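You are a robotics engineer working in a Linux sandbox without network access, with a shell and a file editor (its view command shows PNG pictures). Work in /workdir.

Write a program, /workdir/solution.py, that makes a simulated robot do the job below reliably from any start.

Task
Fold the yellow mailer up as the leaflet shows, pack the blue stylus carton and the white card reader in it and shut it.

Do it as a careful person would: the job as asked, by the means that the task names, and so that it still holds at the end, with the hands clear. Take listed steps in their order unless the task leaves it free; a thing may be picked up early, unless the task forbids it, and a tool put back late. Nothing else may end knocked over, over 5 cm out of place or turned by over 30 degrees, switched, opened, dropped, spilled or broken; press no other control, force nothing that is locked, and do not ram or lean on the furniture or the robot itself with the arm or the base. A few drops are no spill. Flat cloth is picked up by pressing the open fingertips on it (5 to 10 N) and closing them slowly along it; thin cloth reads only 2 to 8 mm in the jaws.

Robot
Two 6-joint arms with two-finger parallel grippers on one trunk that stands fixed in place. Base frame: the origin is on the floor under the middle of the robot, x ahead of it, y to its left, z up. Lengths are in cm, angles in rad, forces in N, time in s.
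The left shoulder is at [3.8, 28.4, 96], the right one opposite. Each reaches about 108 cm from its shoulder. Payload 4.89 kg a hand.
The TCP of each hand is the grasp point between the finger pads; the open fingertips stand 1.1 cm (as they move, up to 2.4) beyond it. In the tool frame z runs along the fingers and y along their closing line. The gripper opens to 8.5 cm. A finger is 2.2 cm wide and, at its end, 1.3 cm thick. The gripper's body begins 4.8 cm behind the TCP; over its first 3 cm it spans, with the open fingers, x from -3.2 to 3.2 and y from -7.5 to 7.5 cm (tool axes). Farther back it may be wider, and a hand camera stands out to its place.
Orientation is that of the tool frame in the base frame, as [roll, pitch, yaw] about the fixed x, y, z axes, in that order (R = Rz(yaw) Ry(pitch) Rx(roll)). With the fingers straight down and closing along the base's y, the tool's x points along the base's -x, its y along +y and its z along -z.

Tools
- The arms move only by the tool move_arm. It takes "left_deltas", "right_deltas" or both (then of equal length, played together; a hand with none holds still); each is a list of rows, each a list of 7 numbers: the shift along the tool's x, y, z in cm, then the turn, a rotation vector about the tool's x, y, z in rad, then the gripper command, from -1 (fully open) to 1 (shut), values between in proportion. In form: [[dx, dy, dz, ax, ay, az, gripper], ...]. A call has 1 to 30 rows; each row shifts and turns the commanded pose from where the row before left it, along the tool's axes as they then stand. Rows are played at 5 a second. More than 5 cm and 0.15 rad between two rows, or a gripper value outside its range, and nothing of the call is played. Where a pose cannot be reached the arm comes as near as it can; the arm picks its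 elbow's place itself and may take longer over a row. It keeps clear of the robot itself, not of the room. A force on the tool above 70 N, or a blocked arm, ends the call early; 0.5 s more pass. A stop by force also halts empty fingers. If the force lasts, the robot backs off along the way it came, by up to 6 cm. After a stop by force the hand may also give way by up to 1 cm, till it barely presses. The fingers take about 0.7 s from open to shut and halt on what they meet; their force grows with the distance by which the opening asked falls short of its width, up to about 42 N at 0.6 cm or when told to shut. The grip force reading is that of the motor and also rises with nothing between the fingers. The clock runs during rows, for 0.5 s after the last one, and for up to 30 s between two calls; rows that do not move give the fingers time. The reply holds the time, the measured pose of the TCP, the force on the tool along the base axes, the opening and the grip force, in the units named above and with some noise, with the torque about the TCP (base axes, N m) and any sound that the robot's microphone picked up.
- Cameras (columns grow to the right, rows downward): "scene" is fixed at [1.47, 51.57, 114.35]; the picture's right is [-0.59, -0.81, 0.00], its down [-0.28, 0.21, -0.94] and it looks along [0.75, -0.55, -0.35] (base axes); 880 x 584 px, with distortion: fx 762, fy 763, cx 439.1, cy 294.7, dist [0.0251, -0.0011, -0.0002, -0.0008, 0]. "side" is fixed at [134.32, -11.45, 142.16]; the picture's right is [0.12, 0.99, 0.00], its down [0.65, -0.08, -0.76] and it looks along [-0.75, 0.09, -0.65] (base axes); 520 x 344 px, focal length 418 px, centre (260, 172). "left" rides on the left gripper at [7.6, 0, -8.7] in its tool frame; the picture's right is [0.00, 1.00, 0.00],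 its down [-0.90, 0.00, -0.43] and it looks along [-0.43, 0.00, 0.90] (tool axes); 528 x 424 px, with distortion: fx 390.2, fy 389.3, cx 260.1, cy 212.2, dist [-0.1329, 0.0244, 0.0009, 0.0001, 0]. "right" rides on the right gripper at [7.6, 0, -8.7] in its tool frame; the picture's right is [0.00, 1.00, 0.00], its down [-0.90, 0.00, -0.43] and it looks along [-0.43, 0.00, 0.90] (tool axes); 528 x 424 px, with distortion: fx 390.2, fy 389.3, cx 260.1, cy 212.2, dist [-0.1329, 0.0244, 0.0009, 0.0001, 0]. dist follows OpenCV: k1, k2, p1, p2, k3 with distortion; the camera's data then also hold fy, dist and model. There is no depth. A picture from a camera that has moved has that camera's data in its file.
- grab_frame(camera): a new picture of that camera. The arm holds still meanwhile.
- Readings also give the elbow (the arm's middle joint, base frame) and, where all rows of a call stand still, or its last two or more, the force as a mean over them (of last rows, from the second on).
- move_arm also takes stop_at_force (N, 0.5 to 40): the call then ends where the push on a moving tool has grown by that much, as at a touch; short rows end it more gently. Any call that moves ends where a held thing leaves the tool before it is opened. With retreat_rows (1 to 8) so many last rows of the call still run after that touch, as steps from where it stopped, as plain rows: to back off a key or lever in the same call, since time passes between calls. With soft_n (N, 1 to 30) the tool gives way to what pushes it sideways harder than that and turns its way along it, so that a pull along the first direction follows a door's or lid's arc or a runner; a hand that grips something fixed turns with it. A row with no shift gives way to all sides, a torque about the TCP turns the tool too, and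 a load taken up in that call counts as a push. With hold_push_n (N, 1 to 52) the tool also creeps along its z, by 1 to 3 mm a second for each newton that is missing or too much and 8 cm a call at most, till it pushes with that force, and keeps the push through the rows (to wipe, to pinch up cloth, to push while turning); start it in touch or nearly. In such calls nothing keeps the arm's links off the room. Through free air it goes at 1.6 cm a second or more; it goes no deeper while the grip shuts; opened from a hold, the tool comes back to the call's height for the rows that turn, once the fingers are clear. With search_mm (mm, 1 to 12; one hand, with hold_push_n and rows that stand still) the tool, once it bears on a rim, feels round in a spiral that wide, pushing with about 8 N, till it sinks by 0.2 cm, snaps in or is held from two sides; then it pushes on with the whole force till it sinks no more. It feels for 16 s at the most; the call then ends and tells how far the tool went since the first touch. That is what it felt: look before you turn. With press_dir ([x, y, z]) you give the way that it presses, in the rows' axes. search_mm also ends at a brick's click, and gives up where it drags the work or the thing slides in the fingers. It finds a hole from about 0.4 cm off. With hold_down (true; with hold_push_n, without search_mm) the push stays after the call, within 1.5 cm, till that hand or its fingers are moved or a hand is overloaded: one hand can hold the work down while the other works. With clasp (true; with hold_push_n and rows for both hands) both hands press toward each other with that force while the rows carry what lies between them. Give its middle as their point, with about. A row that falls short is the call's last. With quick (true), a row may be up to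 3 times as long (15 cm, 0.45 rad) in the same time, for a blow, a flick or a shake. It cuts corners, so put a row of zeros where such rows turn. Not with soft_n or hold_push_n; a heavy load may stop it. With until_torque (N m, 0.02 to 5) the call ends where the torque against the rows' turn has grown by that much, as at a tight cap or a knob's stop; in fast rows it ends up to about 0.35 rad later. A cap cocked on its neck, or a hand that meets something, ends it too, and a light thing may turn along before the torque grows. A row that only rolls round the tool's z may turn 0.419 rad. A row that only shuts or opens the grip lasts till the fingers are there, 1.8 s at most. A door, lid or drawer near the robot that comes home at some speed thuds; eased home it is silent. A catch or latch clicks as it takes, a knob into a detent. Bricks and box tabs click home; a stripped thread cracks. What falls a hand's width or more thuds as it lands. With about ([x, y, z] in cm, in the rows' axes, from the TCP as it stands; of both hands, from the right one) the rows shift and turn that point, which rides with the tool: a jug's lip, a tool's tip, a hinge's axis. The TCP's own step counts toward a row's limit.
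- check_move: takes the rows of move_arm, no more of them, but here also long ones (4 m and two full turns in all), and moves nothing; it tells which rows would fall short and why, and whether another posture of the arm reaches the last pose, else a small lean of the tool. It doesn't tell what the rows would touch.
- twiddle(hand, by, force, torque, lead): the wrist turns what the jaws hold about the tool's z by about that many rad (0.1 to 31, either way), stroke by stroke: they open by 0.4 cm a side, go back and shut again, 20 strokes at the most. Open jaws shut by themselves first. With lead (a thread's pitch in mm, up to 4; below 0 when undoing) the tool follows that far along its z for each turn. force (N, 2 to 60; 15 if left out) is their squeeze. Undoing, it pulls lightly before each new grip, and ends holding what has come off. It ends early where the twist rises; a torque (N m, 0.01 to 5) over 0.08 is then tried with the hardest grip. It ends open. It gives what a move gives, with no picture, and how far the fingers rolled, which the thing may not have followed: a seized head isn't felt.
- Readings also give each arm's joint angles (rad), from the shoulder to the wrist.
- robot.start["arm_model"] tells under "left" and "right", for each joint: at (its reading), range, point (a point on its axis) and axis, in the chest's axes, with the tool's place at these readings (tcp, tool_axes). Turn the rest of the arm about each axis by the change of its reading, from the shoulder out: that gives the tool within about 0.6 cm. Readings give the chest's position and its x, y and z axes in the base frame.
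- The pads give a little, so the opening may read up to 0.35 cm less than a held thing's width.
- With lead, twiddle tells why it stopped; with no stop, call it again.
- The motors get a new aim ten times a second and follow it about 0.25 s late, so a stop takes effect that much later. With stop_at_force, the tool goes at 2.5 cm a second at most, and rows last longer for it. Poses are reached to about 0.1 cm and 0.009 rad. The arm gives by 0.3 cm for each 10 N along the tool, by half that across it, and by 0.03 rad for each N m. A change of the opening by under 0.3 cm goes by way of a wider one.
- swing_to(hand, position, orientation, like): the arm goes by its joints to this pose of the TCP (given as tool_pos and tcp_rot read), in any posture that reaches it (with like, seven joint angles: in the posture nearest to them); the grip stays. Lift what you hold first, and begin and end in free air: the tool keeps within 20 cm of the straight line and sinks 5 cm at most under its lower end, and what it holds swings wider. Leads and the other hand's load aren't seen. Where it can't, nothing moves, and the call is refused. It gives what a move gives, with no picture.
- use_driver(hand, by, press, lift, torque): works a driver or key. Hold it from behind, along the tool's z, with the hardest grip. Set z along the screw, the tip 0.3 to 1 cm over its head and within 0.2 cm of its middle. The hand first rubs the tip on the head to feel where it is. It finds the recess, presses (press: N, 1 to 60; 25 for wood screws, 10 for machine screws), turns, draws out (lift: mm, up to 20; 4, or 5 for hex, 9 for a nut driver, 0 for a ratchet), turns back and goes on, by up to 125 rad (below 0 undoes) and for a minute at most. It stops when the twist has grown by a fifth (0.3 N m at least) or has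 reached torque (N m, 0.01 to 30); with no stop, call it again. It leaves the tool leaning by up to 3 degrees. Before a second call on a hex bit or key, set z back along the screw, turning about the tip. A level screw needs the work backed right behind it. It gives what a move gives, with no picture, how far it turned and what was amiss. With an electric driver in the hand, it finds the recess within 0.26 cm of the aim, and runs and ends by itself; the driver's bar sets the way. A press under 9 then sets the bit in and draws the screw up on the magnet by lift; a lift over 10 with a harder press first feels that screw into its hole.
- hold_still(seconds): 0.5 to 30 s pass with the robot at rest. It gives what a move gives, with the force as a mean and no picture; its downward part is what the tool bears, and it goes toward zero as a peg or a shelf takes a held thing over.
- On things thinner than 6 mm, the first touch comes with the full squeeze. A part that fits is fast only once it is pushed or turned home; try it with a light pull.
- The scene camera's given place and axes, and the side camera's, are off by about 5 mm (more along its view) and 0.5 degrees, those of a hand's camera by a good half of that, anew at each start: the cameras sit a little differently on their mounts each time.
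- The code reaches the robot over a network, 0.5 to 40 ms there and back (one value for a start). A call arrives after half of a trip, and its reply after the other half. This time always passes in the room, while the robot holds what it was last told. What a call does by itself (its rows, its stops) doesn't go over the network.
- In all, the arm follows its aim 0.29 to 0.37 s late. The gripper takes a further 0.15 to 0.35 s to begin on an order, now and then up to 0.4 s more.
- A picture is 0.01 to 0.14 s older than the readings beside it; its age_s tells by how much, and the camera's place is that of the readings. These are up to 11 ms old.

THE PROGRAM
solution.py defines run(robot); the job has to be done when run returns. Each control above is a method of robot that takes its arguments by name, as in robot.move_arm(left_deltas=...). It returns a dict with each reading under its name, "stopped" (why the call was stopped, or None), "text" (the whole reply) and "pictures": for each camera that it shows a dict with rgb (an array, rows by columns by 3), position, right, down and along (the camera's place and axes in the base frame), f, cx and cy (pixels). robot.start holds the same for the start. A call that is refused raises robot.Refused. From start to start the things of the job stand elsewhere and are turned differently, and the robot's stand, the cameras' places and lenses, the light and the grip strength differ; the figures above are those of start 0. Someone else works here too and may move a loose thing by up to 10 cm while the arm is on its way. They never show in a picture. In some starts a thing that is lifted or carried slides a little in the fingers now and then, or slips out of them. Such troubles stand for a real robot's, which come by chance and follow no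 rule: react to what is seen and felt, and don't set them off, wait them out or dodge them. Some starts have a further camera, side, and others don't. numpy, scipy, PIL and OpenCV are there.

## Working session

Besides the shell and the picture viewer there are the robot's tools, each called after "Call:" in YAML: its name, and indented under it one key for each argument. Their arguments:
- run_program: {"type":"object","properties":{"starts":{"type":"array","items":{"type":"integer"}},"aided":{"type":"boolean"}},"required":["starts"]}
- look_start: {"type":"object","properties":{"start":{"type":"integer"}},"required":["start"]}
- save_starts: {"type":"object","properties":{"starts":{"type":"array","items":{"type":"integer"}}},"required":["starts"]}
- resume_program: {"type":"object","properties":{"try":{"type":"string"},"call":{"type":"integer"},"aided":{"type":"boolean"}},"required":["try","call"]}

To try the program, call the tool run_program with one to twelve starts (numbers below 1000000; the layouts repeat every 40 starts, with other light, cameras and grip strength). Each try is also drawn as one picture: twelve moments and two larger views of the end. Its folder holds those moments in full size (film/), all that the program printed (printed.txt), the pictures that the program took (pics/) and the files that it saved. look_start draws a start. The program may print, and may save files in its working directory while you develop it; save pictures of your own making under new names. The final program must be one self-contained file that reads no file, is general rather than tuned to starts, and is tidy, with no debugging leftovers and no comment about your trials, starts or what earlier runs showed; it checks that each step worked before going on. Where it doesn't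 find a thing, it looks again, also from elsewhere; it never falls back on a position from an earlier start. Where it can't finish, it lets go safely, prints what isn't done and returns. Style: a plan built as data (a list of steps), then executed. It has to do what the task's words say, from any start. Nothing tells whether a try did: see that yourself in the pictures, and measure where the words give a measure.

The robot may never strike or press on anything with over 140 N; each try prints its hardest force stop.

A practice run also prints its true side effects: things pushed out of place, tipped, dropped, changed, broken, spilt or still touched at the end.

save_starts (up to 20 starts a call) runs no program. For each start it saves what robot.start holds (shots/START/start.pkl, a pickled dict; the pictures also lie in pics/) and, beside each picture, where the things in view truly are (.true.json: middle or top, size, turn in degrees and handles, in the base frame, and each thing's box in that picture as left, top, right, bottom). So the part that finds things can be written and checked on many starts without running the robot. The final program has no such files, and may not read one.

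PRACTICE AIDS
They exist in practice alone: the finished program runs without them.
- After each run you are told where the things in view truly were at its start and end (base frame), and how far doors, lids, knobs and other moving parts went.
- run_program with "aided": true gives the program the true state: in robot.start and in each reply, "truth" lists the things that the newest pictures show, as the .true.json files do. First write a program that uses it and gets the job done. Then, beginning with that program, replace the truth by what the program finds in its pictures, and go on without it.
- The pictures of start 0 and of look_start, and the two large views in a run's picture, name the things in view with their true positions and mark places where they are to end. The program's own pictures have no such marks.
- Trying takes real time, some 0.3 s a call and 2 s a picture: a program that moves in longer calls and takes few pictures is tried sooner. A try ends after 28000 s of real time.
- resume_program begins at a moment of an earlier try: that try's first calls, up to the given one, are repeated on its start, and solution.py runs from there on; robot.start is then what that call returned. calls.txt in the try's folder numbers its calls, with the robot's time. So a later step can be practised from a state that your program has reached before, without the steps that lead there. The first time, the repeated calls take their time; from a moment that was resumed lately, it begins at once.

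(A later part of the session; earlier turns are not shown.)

```bash
cd /workdir && sed -n 1,460p src/d_job.py
```

```text
# ---------------------------------------------------------------- working at the mailer

REST = {side: viewing(vec(0, 2, 2), lean(10, -8, 55, side), 46.5) for side in NAME}
RIGHT_ARM_BASE = vec(6, -42)
EASY_REACH = 89
USUAL_TABLE_HEIGHT = 75
LIFTED = 17  # a flap folded this far has room for a finger under it
WING_SET = 87


class Station:
    """The robot at the table: what it knows of the mailer, and moves in the mailer's frame."""

    def __init__(self, robot):
        self.rig = Rig(robot)
        self.eyes = Eyes(self.rig)
        self.corner = None  # the table's corner nearest to the robot
        self.bench = None  # the blank as it should lie for the work
        self.mailer = None
        self.places = {}  # where the things were last seen
        self.stowed = {}  # the same in the mailer's frame, for those seen in its tray
        self.pinches = dict.fromkeys(NAME, 0)  # how often each wing has been squeezed

    def fold(self, name):
        return self.mailer.folds[name]

    def aim(self, side):
        return self.mailer.to_own(self.rig.aim[side])

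    def in_base(self, side, path):
        return {side: [self.mailer.to_base(pose) for pose in path]}

    def travel(self, side, *path, speed=FAST):
        self.rig.travel(self.in_base(side, path), speed)

    def stroke(self, side, path, speed=SLOW):
        stopped = self.rig.play(self.in_base(side, path), speed)
        if stopped:
            raise Failed(stopped)

    def ease(self, side, *path):
        """Moves where nothing should be, ready to stop at a touch."""
        if self.rig.feel(self.in_base(side, path), 10):
            raise Failed("something is in the way")

    def rest(self, *sides):
        paths = {}
        for side in sides:
            aim, goal = self.rig.aim[side], self.bench.to_base(REST[side])
            if norm(aim.p - goal.p) > 0.5:
                paths[side] = [shifted(aim, Z * max(0, self.bench.origin[2] + 14 - aim.p[2])), goal]
        if paths:
            self.rig.travel(paths)

    def overlook(self, points, back):
        """Pictures of these points of the table from high up, one for each hand named."""
        R = turn(Z, -90) @ lean(0, back)
        self.rig.travel({side: [shifted(self.rig.aim[side], 4 * Z), viewing(point, R, 55)]
                         for side, point in points.items()})
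        return [self.eyes.view(side) for side in points]

    def glance(self, side, expected=None):
        """Looks at the mailer with the hand that is free."""
        self.rest(side)
        seen = self.eyes.refit([self.eyes.view(side)], self.mailer, expected or {})
        if not seen:
            raise Failed("the mailer is not to be seen")
        self.mailer = seen

    def look(self, expected=None):
        """Looks with both hands at the mailer, and at the things that lie near it."""
        self.rest(LEFT, RIGHT)
        views = [self.eyes.view(side) for side in NAME]
        seen = self.eyes.refit(views, self.mailer, expected or {})
        if not seen:
            views = self.overlook({side: self.bench.origin + (6, -14 * side, 0) for side in NAME}, 14)
            seen = self.eyes.refit(views, self.mailer, expected or {})
        if not seen:
            raise Failed("the mailer is not to be seen")
        self.mailer = seen
        for item in self.crowding(seen.footprint(), 14):
            self.places[item] = spotted(views, item, self.places[item].middle, 12) or self.places[item]

    def crowding(self, keep_off, room):
        """The things on the table that are nearer than room to these points."""
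        tree = cKDTree(keep_off)
        return [item for item, place in self.places.items()
                if item not in self.stowed and tree.query(footprint(item, place))[0].min() < room]

    def land(self, side, pose, force):
        """Sets a hand down from just above pose and lets it go on pressing."""
        self.ease(side, shifted(pose, 0.8 * Z))
        self.stroke(side, [shifted(pose, -0.25 * Z)], 2 * CREEP)
        self.keep_down(side, force)

    def keep_down(self, side, force):
        self.rig.push_down(side, force, hold_down=True)
        self.rig.adopt(side)

    def confirm_hold(self, side):
        """Looks with the free hand whether the mailer still lay where the other one took it."""
        before = self.mailer
        self.glance(-side)
        if norm(self.mailer.origin - before.origin) > 1 or abs(wrap(self.mailer.yaw - before.yaw)) > 5:
            raise Failed("the mailer has moved")

    def hold(self, side, point, R, width=OPEN):
        """Holds the blank down with both fingertips of a hand."""
        pose = holding(point, R, width)
        self.travel(side, shifted(pose, 14 * Z), shifted(pose, (5 if self.fold("front") > 9 else 2) * Z))
        self.land(side, pose, 35)
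        self.confirm_hold(side)

    def let_go(self, side):
        """Takes the weight off a hand that presses down."""
        self.stroke(side, [shifted(self.aim(side), 4.5 * Z)] * 3, BRISK)
        self.rig.adopt(side)


def holding(point, R, width):
    """The pose with the lower fingertip corner on the flat card."""
    rise = abs(R[2, 0]) * PAD_WIDTH / 2 + abs(R[2, 1]) * (width / 2 + PAD_THICK)
    return tips_at(vec(*point, CARD + rise), R, width)


def above_table(pose):
    lowest = (pose.p + pose.R[:, 2] * tip_reach(0))[2] - tip_extent(pose.R, Z)
    return shifted(pose, pose.R[:, 2] * max(0, 0.15 - lowest) / pose.R[2, 2])


class Job(Station):
    """The steps of the job. Each starts from what was last seen, so that it can be repeated."""

    # ------------------------------------------------------------ laying out

    def survey(self):
        """Looks over the table from high up for the blank, the table's corner and the things."""
        for ahead in (62, 70, 55):
            views = self.overlook({side: vec(ahead, 4 - 17 * side, USUAL_TABLE_HEIGHT) for side in NAME}, 14)
            self.mailer = self.eyes.find_blank(views, Mailer((ahead, 0, USUAL_TABLE_HEIGHT), 0))
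            self.corner = self.mailer and table_corner(views, self.mailer.origin)
            if self.corner is not None:
                break
        else:
            raise Failed("the blank is not to be seen")
        x, y = self.corner + (19.5, 0.5)
        self.bench = Mailer((min(x, 62), y, self.mailer.origin[2]), -90)
        self.search(ITEMS)

    def search(self, items):
        """Looks over the table, from one place after another, until it has seen these things."""
        missing = list(items)
        for offset in ((50, -19), (36, -12), (60, -10), (58, -32), (25, 4)):
            point = vec(*(self.corner + offset), self.bench.origin[2])
            views = self.overlook({RIGHT: point}, -5)
            for item in list(missing):
                if place := spotted(views, item, point + item.size[2] * Z, 28):
                    self.places[item] = place
                    missing.remove(item)
            if not missing:
                return
        raise Failed(f"the {missing[0].name} is not to be seen")

    def lies_square(self, slack=1.0):
        return (norm(self.mailer.origin - self.bench.origin) < 1.5 * slack
                and abs(wrap(self.mailer.yaw - self.bench.yaw)) < 4 * slack)

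    def next_slide(self, mailer):
        """The blank's poses on the next leg to the bench: first across, then turning."""
        middle = vec(0, 6, 0)
        start, end = (m.origin + m.R @ middle for m in (mailer, self.bench))
        swing = np.clip(wrap(self.bench.yaw - mailer.yaw), -65, 65) * (norm(end - start) < 5)
        return [Mailer(start + share * (end - start) - turn(Z, mailer.yaw + share * swing) @ middle,
                       mailer.yaw + share * swing, mailer.folds) for share in np.linspace(0, 1.2, 13)]

    def sliding_tips(self, heading):
        """Where the fingertips bear on the mailer to slide it, while it is turned by heading."""
        if max(self.mailer.folds.values()) > LIFTED:
            return {side: tips_on(self.mailer.spot(("top", side), 0.35, -1.5)[0] if self.rolled(side)
                                  else vec(11.5 * side, -0.8, CARD), Z, lean(8, -12, 0, side))
                    for side in NAME}
        pairs = [((11.5, 0), (-11.5, 0)), ((11, 8), (-11, -2)), ((6.5, 14), (-7, -7)),
                 ((0, 16), (0, -7.5)), ((-6.5, 14), (7, -7)), ((-11, 8), (11, -2))]
        pair = max(pairs + [pair[::-1] for pair in pairs],
                   key=lambda pair: heading[1, :2] @ unit(np.subtract(*pair)))
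        return {side: tips_at(vec(*point, CARD), heading.T @ turn(Z, -90) @ UPRIGHT)
                for side, point in zip((LEFT, RIGHT), pair)}

    def slide(self, poses):
        """Slides the mailer along these poses under one fingertip of each hand."""
        tips = self.sliding_tips(poses[len(poses) // 2].R)

        def paths(*stages):
            return {side: [mailer.to_base(shifted(tips[side], height * Z)) for mailer, height in stages]
                    for side in NAME}

        self.rig.travel(paths((poses[0], 12), (poses[0], 2.5)))
        if not self.rig.feel(paths((poses[0], -2)), 5):
            raise Failed("the mailer is not where it was seen")
        level = np.mean([poses[0].to_own(self.rig.pose(side)).p[2] - tips[side].p[2] for side in NAME])
        self.rig.play(paths(*((mailer, level - 0.5) for mailer in poses[:1] + poses + poses[-1:])), 1.2)
        self.rig.travel(paths((poses[-1], 3)), BRISK)
        self.mailer = poses[-3]

    def lay_square(self):
        for _ in range(8):
            if self.lies_square():
                return
            self.make_room(np.vstack([m.footprint() for m in self.next_slide(self.mailer)[::2]]), 1.5)
            self.slide(self.next_slide(self.mailer))
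            self.look()

    def clear_bench(self):
        self.make_room(self.mailer.footprint(), 6)

    def bench_is_clear(self):
        return not self.crowding(self.mailer.footprint(), 3.5)

    def get_ready(self):
        """Puts right what someone may have moved since the mailer was laid out."""
        if not self.lies_square(2.5):
            self.lay_square()
        if not self.rolled(RIGHT):
            self.make_room(self.mailer.footprint(), 3)

    def calibrate(self):
        """Feels the table's height and learns from the flat blank how the cameras sit."""
        views, levels = [], []
        self.rest(LEFT, RIGHT)
        for side in NAME:
            views.append(self.eyes.view(side))
            for twist, distance in ((100, 32), (10, 25), (-80, 32)):
                self.travel(side, viewing(vec(8 * side, 6, 0), lean(0, 5, twist, side), distance))
                views.append(self.eyes.view(side))
            tips = tips_at((2 * side, 2, 0), UPRIGHT)
            self.travel(side, shifted(tips, 10 * Z), shifted(tips, 2.5 * Z))
            if not self.rig.feel(self.in_base(side, [shifted(tips, -2 * Z)]), 4, 0.3):
                raise Failed("the table is not where it was seen")
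            levels.append(self.rig.pose(side).p[2] - tip_reach(0) - CARD)
            self.rest(side)
        if np.ptp(levels) > 0.35:
            raise Failed("the hands felt different heights")
        self.bench.origin[2] = self.mailer.origin[2] = np.mean(levels)
        self.places = {item: place._replace(middle=vec(*place.middle[:2], np.mean(levels) + item.size[2]))
                       for item, place in self.places.items()}
        self.mailer = self.eyes.calibrate(views, self.mailer)

    # ------------------------------------------------------------ front and back wall

    def at_edge(self, name, angle, along, R, press, depth=0.0):
        """The pose with the side of the fingertips against a flap's free edge."""
        edge, out = self.mailer.refolded({name: angle}).edge(name, along)
        outward = R[:, 0] * np.sign(R[:, 0] @ vec(*PANELS[name].out, 0))
        return tips_at(edge - press * out + depth * R[:, 2] + outward * PAD_WIDTH / 2, R)

    def on_face(self, folds, name, radius, along, R):
        return tips_on(*self.mailer.refolded(folds).spot(name, radius, along), R)

    def pry(self, side, name, along, R, top):
        """Lifts a flat flap by the friction of a fingertip that presses against its edge."""
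        if self.fold(name) >= LIFTED:
            return
        start = 0 if self.fold(name) < 9 else self.fold(name) - 5

        def at(angle, press):
            return self.at_edge(name, angle, along, R, press)

        self.travel(side, shifted(at(start, -1), 9 * Z), shifted(at(start, -1), 2.5 * Z))
        self.travel(side, at(start, -1), speed=SLOW)
        self.stroke(side, [at(start, 0.7)] * 3, 0.3)
        arc = [*(start + vec(1.5, 3, 5, 7.5)), *span(start + 10, top, 4), top]
        self.stroke(side, [at(a, ramp(a - start, (0, 10), (0.7, 0.95))) for a in arc]
                    + [at(top, -0.8), at(top, -3)])
        self.glance(side, {name: 28})
        if self.fold(name) < LIFTED:
            raise Failed("the flap did not come up")

    def overfold(self, side, at, start, times):
        """Bends a wall far past upright, so that it springs back to about upright."""
        for _ in range(times):
            self.stroke(side, [at(a) for a in span(start, 130, 6)], 1.2)
            self.stroke(side, [at(a) for a in (*span(130, 162, 5), 162, 162)])
            self.stroke(side, [at(a) for a in span(162, 76, 8)], BRISK)
            start = 76

    def raise_front(self):
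        def hooking(angle):
            return above_table(self.at_edge("front", angle, 3.2, lean(0, -30),
                                            ramp(angle, (45, 60), (0.25, 0)), 1.4))

        def pushing(angle):
            R = lean(ramp(angle, (90, 150), (0, 8)), ramp(angle, (140, 170), (-30, -18)))
            return self.on_face({"front": angle}, "front", 4.3, 3.2, R)

        self.hold(LEFT, (-1, 2.8), lean(0, 25))
        self.pry(RIGHT, "front", 3.2, lean(), 75)
        start = min(self.fold("front"), 55)
        before = shifted(hooking(start), -1.8 * Y)
        self.travel(RIGHT, shifted(before, 8 * Z), shifted(before, 4 * Z))
        self.travel(RIGHT, before, speed=BRISK)
        self.stroke(RIGHT, [hooking(a) for a in span(start, 58, 4)])
        self.overfold(RIGHT, pushing, 62, 2)
        self.rest(RIGHT)
        self.let_go(LEFT)

    def swing_back_up(self, back_hold):
        """Takes the tuck flap between the fingers and swings lid and back wall up by it."""
        R, gap, depth = lean(0, 0, 90, LEFT), 5.5, 2.3

        def hooking(angle):
            edge, out = self.mailer.refolded({"tuck": angle}).edge("tuck", 2)
            return tips_at(edge - out * ramp(angle, (60, 85), (0.25, 0)) - depth * Z - Y * gap / 2, R, gap)

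        def pinching(angle):
            mailer = self.mailer.refolded({"back": angle, "lid": 0, "tuck": max(0, 86 - angle)})
            point, normal = mailer.spot("tuck", PANELS["tuck"].length - depth + 0.2, 2)
            return tips_at(point - normal * CARD / 2, mailer.placing("tuck")[0] @ turn(X, -90) @ R)

        self.hold(RIGHT, (0.5, 0.5), lean(30, 0, 90), 4)
        self.pry(LEFT, "tuck", 0, lean(), 75)
        start = self.fold("tuck")
        before = shifted(hooking(start), 1.1 * Y)
        self.travel(LEFT, shifted(before, 12 * Z), shifted(before, 5 * Z))
        self.travel(LEFT, before, speed=BRISK)
        self.stroke(LEFT, [hooking(a) for a in span(start, 86, 4)])
        self.stroke(LEFT, [between(hooking(86), pinching(0), min(1, s)) for s in span(0.3, 1.7, 0.25)])
        self.let_go(RIGHT)
        self.travel(RIGHT, shifted(back_hold, 3 * Z), shifted(back_hold, 1.5 * Z))
        self.land(RIGHT, back_hold, 35)
        self.stroke(LEFT, [pinching(a) for a in (*span(0, 130, 4), 130, *span(130, 72, 6))], 1.7)
        self.stroke(LEFT, [opened(pinching(72), 5)] * 5)
        self.travel(LEFT, shifted(self.aim(LEFT), 6 * Z), shifted(self.aim(LEFT), vec(-18, -6, 8)))
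        self.glance(LEFT, {"front": self.fold("front"), "back": 58, "tuck": 15})
        if self.fold("back") < 45:
            raise Failed("the back wall did not come up")

    def raise_back(self):
        def pushing(angle):
            R = lean(ramp(angle, (70, 110), (22, 10)),
                     ramp(angle, (55, 90, 110, 140, 165), (28, 20, 15, 0, -5)), 0, LEFT)
            return self.on_face({"back": angle}, "back", ramp(angle, (70, 110, 130), (15, 7, 4.5)), 0, R)

        back_hold = (14.2, 1), lean(40, 0, 90), 6
        if self.fold("back") < 45:
            self.swing_back_up(holding(*back_hold))
        else:
            self.hold(RIGHT, *back_hold)
        start = min(self.fold("back"), 80) - 10
        self.travel(LEFT, shifted(pushing(start), vec(-18, -3, 6)), shifted(pushing(start), -14 * X), pushing(start))
        self.overfold(LEFT, pushing, start, 3)
        self.travel(LEFT, shifted(pushing(72), 0.5 * Y), shifted(pushing(72), vec(-18, 0.5, 3)))
        self.rest(LEFT)
        self.let_go(RIGHT)

    # ------------------------------------------------------------ ears and side walls

    def straddle(self, side):
        self.hold(side, (10.5 * side, -0.8), lean(0, -10))

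    def turn_ear(self, name):
        end, side = name

        def pushing(angle):
            if end == "back ear":
                R = lean(ramp(angle, (-10, 30, 70), (42, 31, 17)), ramp(angle, (-50, 0, 30, 70), (12, 3, -9, -21)),
                         ramp(angle, (10, 90), (80, 0)), side)
            else:
                R = lean(ramp(angle, (60, 140), (20, 0)),
                         ramp(angle, (-50, 0, 60, 140), (-15, -20, -15, -8)), 0, side)
            height = ramp(angle, (20, 85), (1.9, 2.8))
            return self.on_face({name: angle}, name, 3.4, height if end == "back ear" else -height, R)

        start = self.fold(name) - 20
        self.travel(side, drawn_back(pushing(start), 9), pushing(start))
        self.rig.feel(self.in_base(side, [pushing(a) for a in (*span(start, 160, 7), 160)]), 12, 1.0)
        self.stroke(side, [pushing(a) for a in span(160, 70, 10)], BRISK)
        self.travel(side, shifted(drawn_back(pushing(70), 9), side * X))

    def turn_ears(self, side):
        self.straddle(-side)
        for name in (("front ear", side), ("back ear", side)):
            if self.fold(name) < 70:
                self.turn_ear(name)
        self.rest(side)
        self.let_go(-side)

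    def set_upright(self, side):
        """Pushes front and back wall back to upright; turning the ears makes them sag."""
        def front(angle):
            return self.on_face({"front": angle}, "front", 4.3, 3 * side, lean(10, -30, 0, side))

        def back(angle):
            R = lean(10, ramp(angle, (60, 100), (32, 10)), 0, side)
            return self.on_face({"back": angle}, "back", 14.5, 3 * side, R)

        self.travel(side, shifted(front(55), 10 * Z), front(55))
        self.stroke(side, [front(a) for a in (*span(55, 97, 6), 97, 70)])
        self.travel(side, shifted(front(70), vec(4 * side, 0, 9)), shifted(back(90), vec(20 * side, 0, 3)),
                    shifted(back(60), 16 * side * X), back(60))
        self.stroke(side, [back(a) for a in (*span(60, 100, 3), 100, 74)], BRISK)
        self.travel(side, shifted(back(74), vec(19 * side, 0, 3)))

    def roll(self, side):
        """Raises a side wall over the ears and bends its inner half down into the tray."""
        outer, top, inner = side_wall(side)

        def folds(rise, curl):
            first = ramp(curl, (30, 130, 180), (0, 20, 90))
            return {outer: rise, top: first, inner: curl - first}

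        def curl_at(rise):
            return ramp(rise, (50, 88), (58, 70))

        def lifting(rise):
            R = lean(ramp(rise, (0, 30), (35, 28)), 0, ramp(rise, (30, 68), (90, 0)), side)
            return above_table(self.on_face(folds(rise, curl_at(rise)), inner, ramp(rise, (25, 72), (1.7, 3.3)),
                                            ramp(rise, (30, 70), (-2.4, 0)), R))

        def bending(rise, curl, spare):
            point = self.mailer.refolded(folds(rise, curl)).spot(inner, 3.6)[0]
            R = lean(min(28, 0.6 * (180 - curl)), 0, 0, side)
            across = unit(side * X - R[:, 2] * (R[:, 2] @ (side * X)))
            width = (8.97 + spare - side * point[0]) / abs(across[0]) * ramp(rise, (72, 80), (0, 1))
            return tips_at(point + across * width / 2, R, width)

        self.pry(side, inner, -2.4, lean(0, 0, 90, side), 70)
        before = shifted(lifting(0), 5 * side * X)
        self.travel(side, shifted(before, 10 * Z), shifted(before, 4 * Z))
        self.travel(side, before, speed=BRISK)
        self.stroke(side, [lifting(a) for a in span(0, 72, 4)], 0.8)
        path = [bending(a, curl_at(a), ramp(a, (80, 88), (2, 0.8))) for a in span(74, 88, 2)]
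        path += [bending(ramp(c, (70, 100), (88, 90)), c, ramp(c, (85, 105), (0.8, 0)))
                 for c in (*span(74, 180, 4), 180, 180)]
        self.stroke(side, path, 0.5)

    def lock(self, side):
        """With the fingers astride the rolled wall, presses its tab home with the palm."""
        def astride(height, width):
            return opened(tips_at((8.5 * side, 2.6, height), lean(0, -40, 0, side), 1.0), width)

        self.stroke(side, [opened(self.aim(side), 1.25)] * 2 + [astride(2.6, 1.25), astride(1.9, 1.25)]
                    + [astride(1.9, 0.85)] * 4, 1.0)
        for width, force in ((0.85, 20), (0.85, 30), (0.85, 42), (0, 30), (1.4, 40), (0.85, 42)):
            self.rig.push_down(side, force, width, rows=8)
            if self.rig.heard("click"):
                break
        self.rig.adopt(side)
        self.stroke(side, [opened(shifted(self.aim(side), height * Z), width) for height, width
                           in ((0.5, 1.5), (1.5, 1.5), (2, 1.5), (2, 3), (2, 3))])
        self.travel(side, shifted(self.aim(side), vec(0, -3, 6)), speed=BRISK)

    def rolled(self, side):
        outer, top, inner = map(self.fold, side_wall(side))
        return outer > 80 and top + inner > 145

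    def roll_first_side(self, side):
        self.straddle(-side)
        self.set_upright(side)
```

```bash
cd /workdir && sed -n 460,884p src/d_job.py
```

```text
        self.set_upright(side)
        self.glance(side, {"front": 86, "back": 85})
        self.roll(side)
        self.lock(side)
        self.rest(side)
        self.let_go(-side)

    def roll_second_side(self, side):
        grip = tips_at((-8.5 * side, -2, 3), lean(0, -10, 0, -side))
        self.travel(-side, opened(drawn_back(grip, 11), 3), opened(drawn_back(grip, 4.5), 3))
        self.ease(-side, opened(grip, 3))
        self.stroke(-side, [grip] * 5)
        self.keep_down(-side, 20)
        self.confirm_hold(-side)
        self.roll(side)
        self.lock(side)
        self.rest(side)
        self.stroke(-side, [opened(self.aim(-side), 3)] * 4)
        self.travel(-side, drawn_back(self.aim(-side), 7), speed=BRISK)

    # ------------------------------------------------------------ the things

    def reaching(self, point, lean_from):
        """An orientation for the right hand at point, leaning out as far as the reach needs."""
        out = point[:2] - RIGHT_ARM_BASE
        heading = np.degrees(np.arctan2(out[1], out[0]))
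        return turn(Z, heading - 90) @ lean(0, -ramp(norm(out), (lean_from, 106), (0, 2.2 * (106 - lean_from))))

    def inspect(self, item):
        """Looks into the tray for a thing; tells whether it lies there."""
        self.rest(LEFT)
        self.travel(RIGHT, viewing(vec(0, -0.5, 2), lean(0, 12), 36))
        middle = self.mailer.origin + (CARD + item.size[2]) * Z
        place = spotted([self.eyes.view(RIGHT)], item, middle, 6)
        self.stowed.pop(item, None)
        if place:
            self.places[item] = place
            self.stowed[item] = Place(self.mailer.R.T @ (place.middle - self.mailer.origin),
                                      wrap(place.yaw - self.mailer.yaw, 180))
        return place is not None

    def find(self, item):
        """Looks at a thing from close by; where it is not, looks over the table for it."""
        for _ in range(4):
            middle = vec(*self.places[item].middle[:2], self.bench.origin[2] + item.size[2])
            self.rig.travel({RIGHT: [viewing(middle, self.reaching(middle, 94), 36)]})
            place = spotted([self.eyes.view(RIGHT)], item, middle, 12)
            if not place:
                self.search([item])
                continue
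            self.places[item] = place
            if norm(place.middle - middle) < 5:
                return place
        raise Failed(f"the {item.name} is not to be seen")

    def handy(self, middle, spare=0.0):
        """Whether the right hand can take a thing from here, clear of the upright lid."""
        wing = self.bench.origin + self.bench.R @ vec(12.5, 6, 0)
        return (norm(middle[:2] - RIGHT_ARM_BASE) < EASY_REACH - spare
                and norm(middle[:2] - wing[:2]) > 21 + spare)

    def way_aside(self, item, keep_off, room):
        """Shifts that take a thing, round what is in its way, to a free and handy place."""
        middle, shape = self.places[item].middle, footprint(item, self.places[item])
        other = cKDTree(np.vstack([footprint(other, self.places[other]) for other in ITEMS if other != item]))
        mailer, keep_off = cKDTree(self.mailer.footprint()), cKDTree(keep_off)

        def gaps(shift):
            """To the other thing, the mailer, the table's edge and the limit of reach."""
            moved = shape + shift
            return vec(other.query(moved)[0].min(), mailer.query(moved)[0].min(),
                       ((moved - self.corner) @ unit(vec(1, 1))).min() - 1.5,
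                       105 - norm(middle[:2] + shift - RIGHT_ARM_BASE))

        def drawback(shift):
            lack = (max(0, 5 - other.query(shape + shift)[0].min())
                    + max(0, room + 1.5 - keep_off.query(shape + shift)[0].min())
                    + max(0, middle[1] + shift[1] - self.corner[1] + 8))
            return 10 * lack + 40 * (not self.handy(middle[:2] + shift, 2))

        least = np.minimum(2, gaps((0, 0)) - 0.2)
        frontier, ways = [(0.0, [(0, 0)])], {}
        while frontier and frontier[0][0] < 45:
            length, way = heapq.heappop(frontier)
            if way[-1] not in ways and (gaps(way[-1]) >= least).all():
                ways[way[-1]] = length + drawback(way[-1]), way
                for step in itertools.product((-2, 0, 2), repeat=2):
                    heapq.heappush(frontier, (length + norm(step), way + [tuple(np.add(way[-1], step))]))
        return [vec(*shift, 0) for shift in min(ways.values())[1]]

    def drag(self, item, touch, way):
        """Sets the fingertips on a thing and draws it along by the shifts in way."""
        self.rig.travel({RIGHT: [drawn_back(touch, 10), shifted(touch, 2.5 * Z)]})
        if not self.rig.feel({RIGHT: [shifted(touch, -1.0 * Z)]}, 3):
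            raise Failed(f"the {item.name} has moved")
        pressed = touch._replace(p=vec(*touch.p[:2], self.rig.pose(RIGHT).p[2] - 0.4))
        self.rig.play({RIGHT: [shifted(pressed, shift) for shift in way[:1] + way + way[-1:]]}, 1.0)
        self.rig.travel({RIGHT: [shifted(touch, way[-1] + height * Z) for height in (2, 12)]})

    def draw_aside(self, item, keep_off, room):
        top = self.places[item].middle
        way = self.way_aside(item, keep_off, room)
        farthest = max((top + shift for shift in way), key=lambda point: norm(point[:2] - RIGHT_ARM_BASE))
        self.drag(item, tips_on(top, Z, self.reaching(farthest, 88)), way)
        self.places[item] = self.places[item]._replace(middle=top + way[-1])

    def make_room(self, keep_off, room):
        for item in self.crowding(keep_off, room):
            self.rest(LEFT)
            self.find(item)
            if item in self.crowding(keep_off, room):
                self.draw_aside(item, np.vstack([keep_off, self.bench.footprint()]), max(room, 5))
                self.find(item)
            self.look()

    def grasp(self, item, pose):
        """Comes down round a thing, shuts the fingers on it and checks that they have it."""
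        wide = opened(pose, min(OPEN, pose.width + 3))
        self.rig.travel({RIGHT: [shifted(wide, 12 * Z), shifted(wide, 3.5 * Z)]})
        if self.rig.feel({RIGHT: [wide]}, 6):
            raise Failed(f"the {item.name} has moved")
        self.rig.play({RIGHT: [opened(pose, 0)] * 6}, SLOW)
        self.rig.adopt(RIGHT)
        self.rig.taken_at = pose
        self.check_grip(item)

    def has_grip(self):
        return abs(self.rig.pose(RIGHT).width - self.rig.taken_at.width + 0.1) < 0.5

    def check_grip(self, item):
        if not self.has_grip():
            raise Failed(f"the {item.name} is not in the fingers")

    def pick_up(self, item, across, back, grip):
        """Takes a thing from the table, with the fingertips grip above the table."""
        place = self.find(item)
        for _ in range(3):
            if not self.handy(place.middle):
                self.draw_aside(item, self.mailer.footprint(), 6)
                place = self.find(item)
        if not self.handy(place.middle, -2):
            raise Failed(f"the {item.name} is out of reach")
        R = turn(Z, wrap(place.yaw + 90 * across, 180) - 90) @ lean(0, back)
        self.grasp(item, tips_at(place.middle + (grip - item.size[2]) * Z, R, item.size[0 if across else 1]))
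        self.rig.travel({RIGHT: [shifted(self.rig.aim[RIGHT], 2 * Z)]}, BRISK)
        self.check_grip(item)

    def bring_over(self, item, v, R, height):
        """Carries a thing to above its place in the tray; gives the pose in which to let it go."""
        self.glance(LEFT)
        goal = opened(tips_at((0, v, CARD + height), R, self.rig.taken_at.width), 0)
        self.places[item] = self.places[item]._replace(middle=self.mailer.to_base(shifted(goal, 20 * X)).p)
        self.travel(RIGHT, shifted(goal, vec(22, -3, 7)), shifted(goal, vec(0, -1.5, 7)), speed=3)
        self.check_grip(item)
        return goal

    def release(self, goal):
        """Lowers the held thing to goal, or until it touches, and opens the fingers a little."""
        self.rig.feel(self.in_base(RIGHT, [shifted(goal, 1.2 * Z), goal, goal]), 5)
        loose = opened(self.aim(RIGHT), self.rig.taken_at.width + 0.6)
        self.rig.taken_at = None
        self.stroke(RIGHT, [loose] * 4)
        self.travel(RIGHT, shifted(loose, vec(0, -0.3, 7)), shifted(loose, vec(0, -3, 12)), speed=BRISK)

    def carton_into_tray(self):
        grip = 0.6
        self.pick_up(CARTON, False, 0, grip)
        goal = self.bring_over(CARTON, -0.8, lean(0, 0, 90), 1.6)
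        offset = carton_offset(self.eyes.view(RIGHT), self.rig.pose(RIGHT), tip_reach(CARTON.size[1]) + grip)
        if offset is None or abs(offset) > 2.5:
            raise Failed("the carton sits badly in the fingers")
        goal = shifted(goal, -offset * X)
        self.travel(RIGHT, shifted(goal, vec(0, -0.3, 6.5)), speed=BRISK)
        self.release(goal)

    def centre_carton(self):
        """Draws the carton to the middle of the tray, clear of where wings and tuck flap go."""
        u, v, z = self.stowed[CARTON].middle
        self.steady(LEFT)
        touch = self.mailer.to_base(tips_on(vec(u, max(v, -2.4), z), Z, UPRIGHT))
        way = self.mailer.R @ vec(-u, max(0, -1.5 - v), 0)
        self.drag(CARTON, touch, [share * way for share in np.linspace(0, 1, 5)])
        self.rest(RIGHT)
        self.unsteady(LEFT)

    def nudge_carton(self):
        """Pushes the carton toward the front wall, to leave room for the reader behind it."""
        def pushing(v, height):
            return tips_at((0, v + 1.05, height), lean(0, -17), 5)

        behind = min(3, self.stowed[CARTON].middle[1] + 2.6)
        self.travel(RIGHT, pushing(-1, 12), pushing(behind, 6), speed=BRISK)
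        self.ease(RIGHT, pushing(behind, 1))
        self.stroke(RIGHT, [pushing(0.3, 1)] * 2, 0.4)
        self.travel(RIGHT, pushing(1, 1), pushing(-1, 12), speed=BRISK)

    def pack_carton(self):
        if CARTON not in self.stowed:
            self.carton_into_tray()
        if self.inspect(CARTON) and (abs(self.stowed[CARTON].middle[0]) > 0.45 or self.stowed[CARTON].middle[1] < -2.6):
            self.centre_carton()
            self.inspect(CARTON)
        if CARTON in self.stowed:
            self.nudge_carton()
            self.inspect(CARTON)

    def carton_is_packed(self):
        if CARTON not in self.stowed:
            return False
        (u, v, _), yaw = self.stowed[CARTON]
        return abs(u) < 0.6 and -2.7 < v < -1 and abs(yaw) < 8

    def pack_reader(self):
        self.pick_up(READER, True, -17, 0.7)
        goal = self.bring_over(READER, 2.5, lean(0, -17), 0.8)
        self.travel(RIGHT, shifted(goal, vec(0, -0.5, 6.5)), speed=BRISK)
        self.release(goal)
        self.inspect(READER)

    def reader_is_packed(self):
        return READER in self.stowed

    # ------------------------------------------------------------ the lid

    def astride_lid(self, side, u, height, behind, width, out):
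        """Fingers astride the upright lid from the side, the rear one this far behind it."""
        point, normal = self.mailer.spot("lid", height, side * u)
        R = self.mailer.placing("lid")[0] @ turn(X, -90) @ lean(out, 0, 90, side)
        return tips_at(point + normal * (behind - width / 2), R, width)

    def fold_tuck(self, side):
        def pushing(angle):
            return self.on_face({"tuck": angle}, "tuck", 3.4, 1.5 * side,
                                lean(10, ramp(angle, (80, 130), (0, -12)), 90, side))

        start = min(self.fold("tuck") - 22, 30)
        self.travel(side, shifted(pushing(start), vec(14 * side, 0, 6)), shifted(pushing(start), 4 * Z),
                    pushing(start))
        self.stroke(side, [pushing(a) for a in (*span(start, 138, 8), 138)])
        self.stroke(side, [pushing(a) for a in span(138, 48, 15)] + [shifted(pushing(48), 3 * Z)], BRISK)
        self.travel(side, shifted(pushing(48), vec(14 * side, 0, 4)))

    def fold_wing(self, side):
        """Turns a wing in with a fingertip, then squeezes it toward the lid to set the crease."""
        name = ("wing", side)

        def pushing(angle):
            return self.on_face({name: angle}, name, 3.4, 5.0, lean(45, 0, 90, side))

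        def astride(u, behind, width):
            return self.astride_lid(side, u, 3.7, behind, width, 48)

        start = self.fold(name) - 20
        self.travel(side, shifted(pushing(start), vec(9 * side, 0, 9)), shifted(pushing(start), 4 * side * X),
                    pushing(start))
        self.stroke(side, [pushing(a) for a in span(start, 130, 8)])
        self.stroke(side, [shifted(pushing(130), 6 * side * X), astride(12.5, 0.9, 4)], BRISK)
        self.stroke(side, [astride(5.2, 0.9, 4)])
        gap = max(0.6, 1.1 - 0.15 * self.pinches[side])
        self.pinches[side] += 1
        self.stroke(side, [astride(5.2, 0, gap)] * 5 + [astride(5.2, 0, 6.2)] * 3, 0.35)
        self.travel(side, astride(5.2, 0.8, 7), astride(15, 0.8, 7), speed=BRISK)
        self.travel(side, shifted(astride(17, 0.8, 7), 6 * Z))

    def fold_tuck_and_wing(self, side):
        def astride(u, width):
            return self.astride_lid(-side, u, 1.9, (width - CARD) / 2, width, 70)

        self.travel(-side, shifted(astride(20, 4), 8 * Z), astride(15, 4))
        self.travel(-side, astride(6.5, 4), speed=BRISK)
        self.stroke(-side, [astride(6.5, 0)] * 5)
        self.confirm_hold(-side)
        if self.fold("tuck") < 58:
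            self.fold_tuck(side)
        if self.fold(("wing", side)) < WING_SET:
            self.fold_wing(side)
        self.rest(side)
        self.stroke(-side, [astride(6.5, 4)] * 4)
        self.travel(-side, astride(16, 4), shifted(astride(18, 4), 4 * Z), speed=BRISK)

    def steady(self, side):
        """Holds the tray down by the outer rim of a side wall, clear of the lid."""
        pose = tips_at((9.4 * side, -0.3, 5.95), lean(17, 0, 90, side), 6.5)
        self.travel(side, shifted(pose, vec(6 * side, 0, 8)), shifted(pose, 2 * Z))
        self.land(side, pose, 30)
        self.confirm_hold(side)

    def unsteady(self, side):
        self.let_go(side)
        self.travel(side, shifted(self.aim(side), vec(6 * side, 0, 5)))

    def fold_last_wing(self, side):
        self.steady(-side)
        self.fold_wing(side)
        self.rest(side)
        self.unsteady(-side)

    def shut(self, side):
        """One finger brings the lid down while the other guides the tuck flap in."""
        def closing(tilt):
            wall = ramp(tilt, (0, 20), (self.fold("back"), 90))
            mailer = self.mailer.refolded({"back": wall, "lid": tilt + 90 - wall,
                                           "tuck": ramp(tilt, (43, 57), (56, 112))})
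            lid, tuck = mailer.spot("lid", 7.4, 1.5 * side)[0], mailer.spot("tuck", 2.9, 1.5 * side)[0]
            back = np.clip(np.degrees(np.arctan2(tuck[2] - lid[2], lid[1] - tuck[1])), -30, 10)
            width = min(8, norm(lid - tuck) + ramp(tilt, (32, 44, 67, 76), (3, 0, 0, 2.5)))
            return tips_at(lid + vec(0, -cos(back), sin(back)) * width / 2, lean(0, back, 90, side), width)

        self.steady(-side)
        start = min(self.fold("lid") + self.fold("back") - 100, 30)
        path = [closing(tilt) for tilt in span(start, 42, 5)]
        self.travel(side, shifted(path[0], vec(12 * side, 0, 7)), shifted(path[0], 6 * Z), path[0])
        if self.rig.feel(self.in_base(side, path), 8, 0.5):
            raise Failed("a wing has caught on a side wall")
        path = [closing(tilt) for tilt in (*span(44, 58, 1.5), *span(60, 90, 3))]
        self.stroke(side, path, 0.5)
        self.stroke(side, [shifted(path[-1], -depth * Z) for depth in (0.3, 0.3, 0.7, 0.7, 0.7, -1)], 0.3)
        self.travel(side, shifted(path[-1], 8 * Z), speed=BRISK)
        self.rest(side)
        self.unsteady(-side)

    # ------------------------------------------------------------ after a mishap

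    def put_back(self):
        """Sets what the right hand still carries down where it was taken."""
        self.rig.adopt(RIGHT)
        if self.has_grip():
            down, up = opened(self.rig.taken_at, 0), self.rig.aim[RIGHT]
            self.rig.play({RIGHT: [up, shifted(down, (up.p[2] - down.p[2]) * Z), shifted(down, 2 * Z)]}, 3)
            self.rig.feel({RIGHT: [down, down]}, 5)
        self.rig.taken_at = None

    def withdraw(self):
        """Lets go and draws both hands back along their fingers."""
        if self.rig.taken_at:
            self.put_back()
        for side in NAME:
            self.rig.adopt(side)
            pose = opened(self.rig.aim[side], min(OPEN, self.rig.pose(side).width + 1.5))
            if pose.p[2] < USUAL_TABLE_HEIGHT + 25:
                self.rig.play({side: [pose] * 4 + [drawn_back(pose, 9)]}, BRISK)


def side_wall(side):
    return ("outer", side), ("top", side), ("inner", side)


def ears(side, angle):
    return {("front ear", side): angle, ("back ear", side): angle}


def both(name, angle):
    return {(name, side): angle for side in NAME}


def rolled_wall(side):
    return dict(zip(side_wall(side), (90, 85, 95))) | ears(side, 90)


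# ---------------------------------------------------------------- the plan

# "usual" holds the angles at which a step leaves the creases that it bends. It is done when
# those under "least" are seen folded that far and its check, if it has one, holds.
Step = namedtuple("Step", "title action usual least check", defaults=({}, {}, None))
SAGGED = {"front": 76, "back": 72}
TRIES = 4

PLAN = [
    Step("find the blank and the things", Job.survey, check=lambda job: len(job.places) == len(ITEMS)),
    Step("lay the blank square", Job.lay_square, check=Job.lies_square),
    Step("take its measure", Job.calibrate, check=lambda job: job.eyes.calibrated),
    Step("clear room around it", Job.clear_bench, check=Job.bench_is_clear),
    Step("raise the front wall", Job.raise_front, {"front": 86} | both("front ear", -30), {"front": 80}),
    Step("raise the back wall", Job.raise_back,
         {"front": 84, "back": 84, "lid": 0, "tuck": 15} | both("back ear", -10), {"back": 79}),
    Step("turn the right ears in", lambda job: job.turn_ears(RIGHT), SAGGED | ears(RIGHT, 81), ears(RIGHT, 70)),
    Step("turn the left ears in", lambda job: job.turn_ears(LEFT), SAGGED | ears(LEFT, 81), ears(LEFT, 70)),
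    Step("roll the left wall over its ears", lambda job: job.roll_first_side(LEFT),
         rolled_wall(LEFT), check=lambda job: job.rolled(LEFT)),
    Step("roll the right wall over its ears", lambda job: job.roll_second_side(RIGHT),
         rolled_wall(RIGHT), check=lambda job: job.rolled(RIGHT)),
    Step("pack the stylus carton", Job.pack_carton, check=Job.carton_is_packed),
    Step("pack the card reader", Job.pack_reader, check=Job.reader_is_packed),
    Step("fold the tuck flap and the left wing", lambda job: job.fold_tuck_and_wing(LEFT),
         {"back": 85, "lid": 0, "tuck": 68, ("wing", LEFT): 92}, {"tuck": 58, ("wing", LEFT): WING_SET}),
    Step("fold the right wing", lambda job: job.fold_last_wing(RIGHT),
         {"back": 85, "lid": 0, ("wing", RIGHT): 92}, {("wing", RIGHT): WING_SET}),
    Step("shut the lid", lambda job: job.shut(RIGHT),
         {"front": 85, "back": 90, "lid": 90, "tuck": 88}, {"lid": 82, "tuck": 80}),
]


def is_done(job, step):
    return (all(job.fold(name) >= angle for name, angle in step.least.items())
            and (step.check is None or step.check(job)))


def carry_out(job, step):
    """Does a step, looks at the outcome, and tries again until it is right."""
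    for _ in range(TRIES):
        if is_done(job, step):
            return
        try:
            if job.eyes.calibrated:
                job.get_ready()
            step.action(job)
        except Failed as mishap:
            print(f"{step.title}: {mishap}")
            job.withdraw()
        if job.bench:
            job.look(step.usual)
    if not is_done(job, step):
        raise Failed(f"still not right after {TRIES} tries")


def run(robot):
    job, todo = Job(robot), list(PLAN)
    try:
        while todo:
            carry_out(job, todo[0])
            todo.pop(0)
        print("The mailer is folded, packed and shut.")
    except (Failed, robot.Refused) as mishap:
        job.withdraw()
        print(f"Stopped: {mishap}. Not done: {'; '.join(step.title for step in todo)}.")
```

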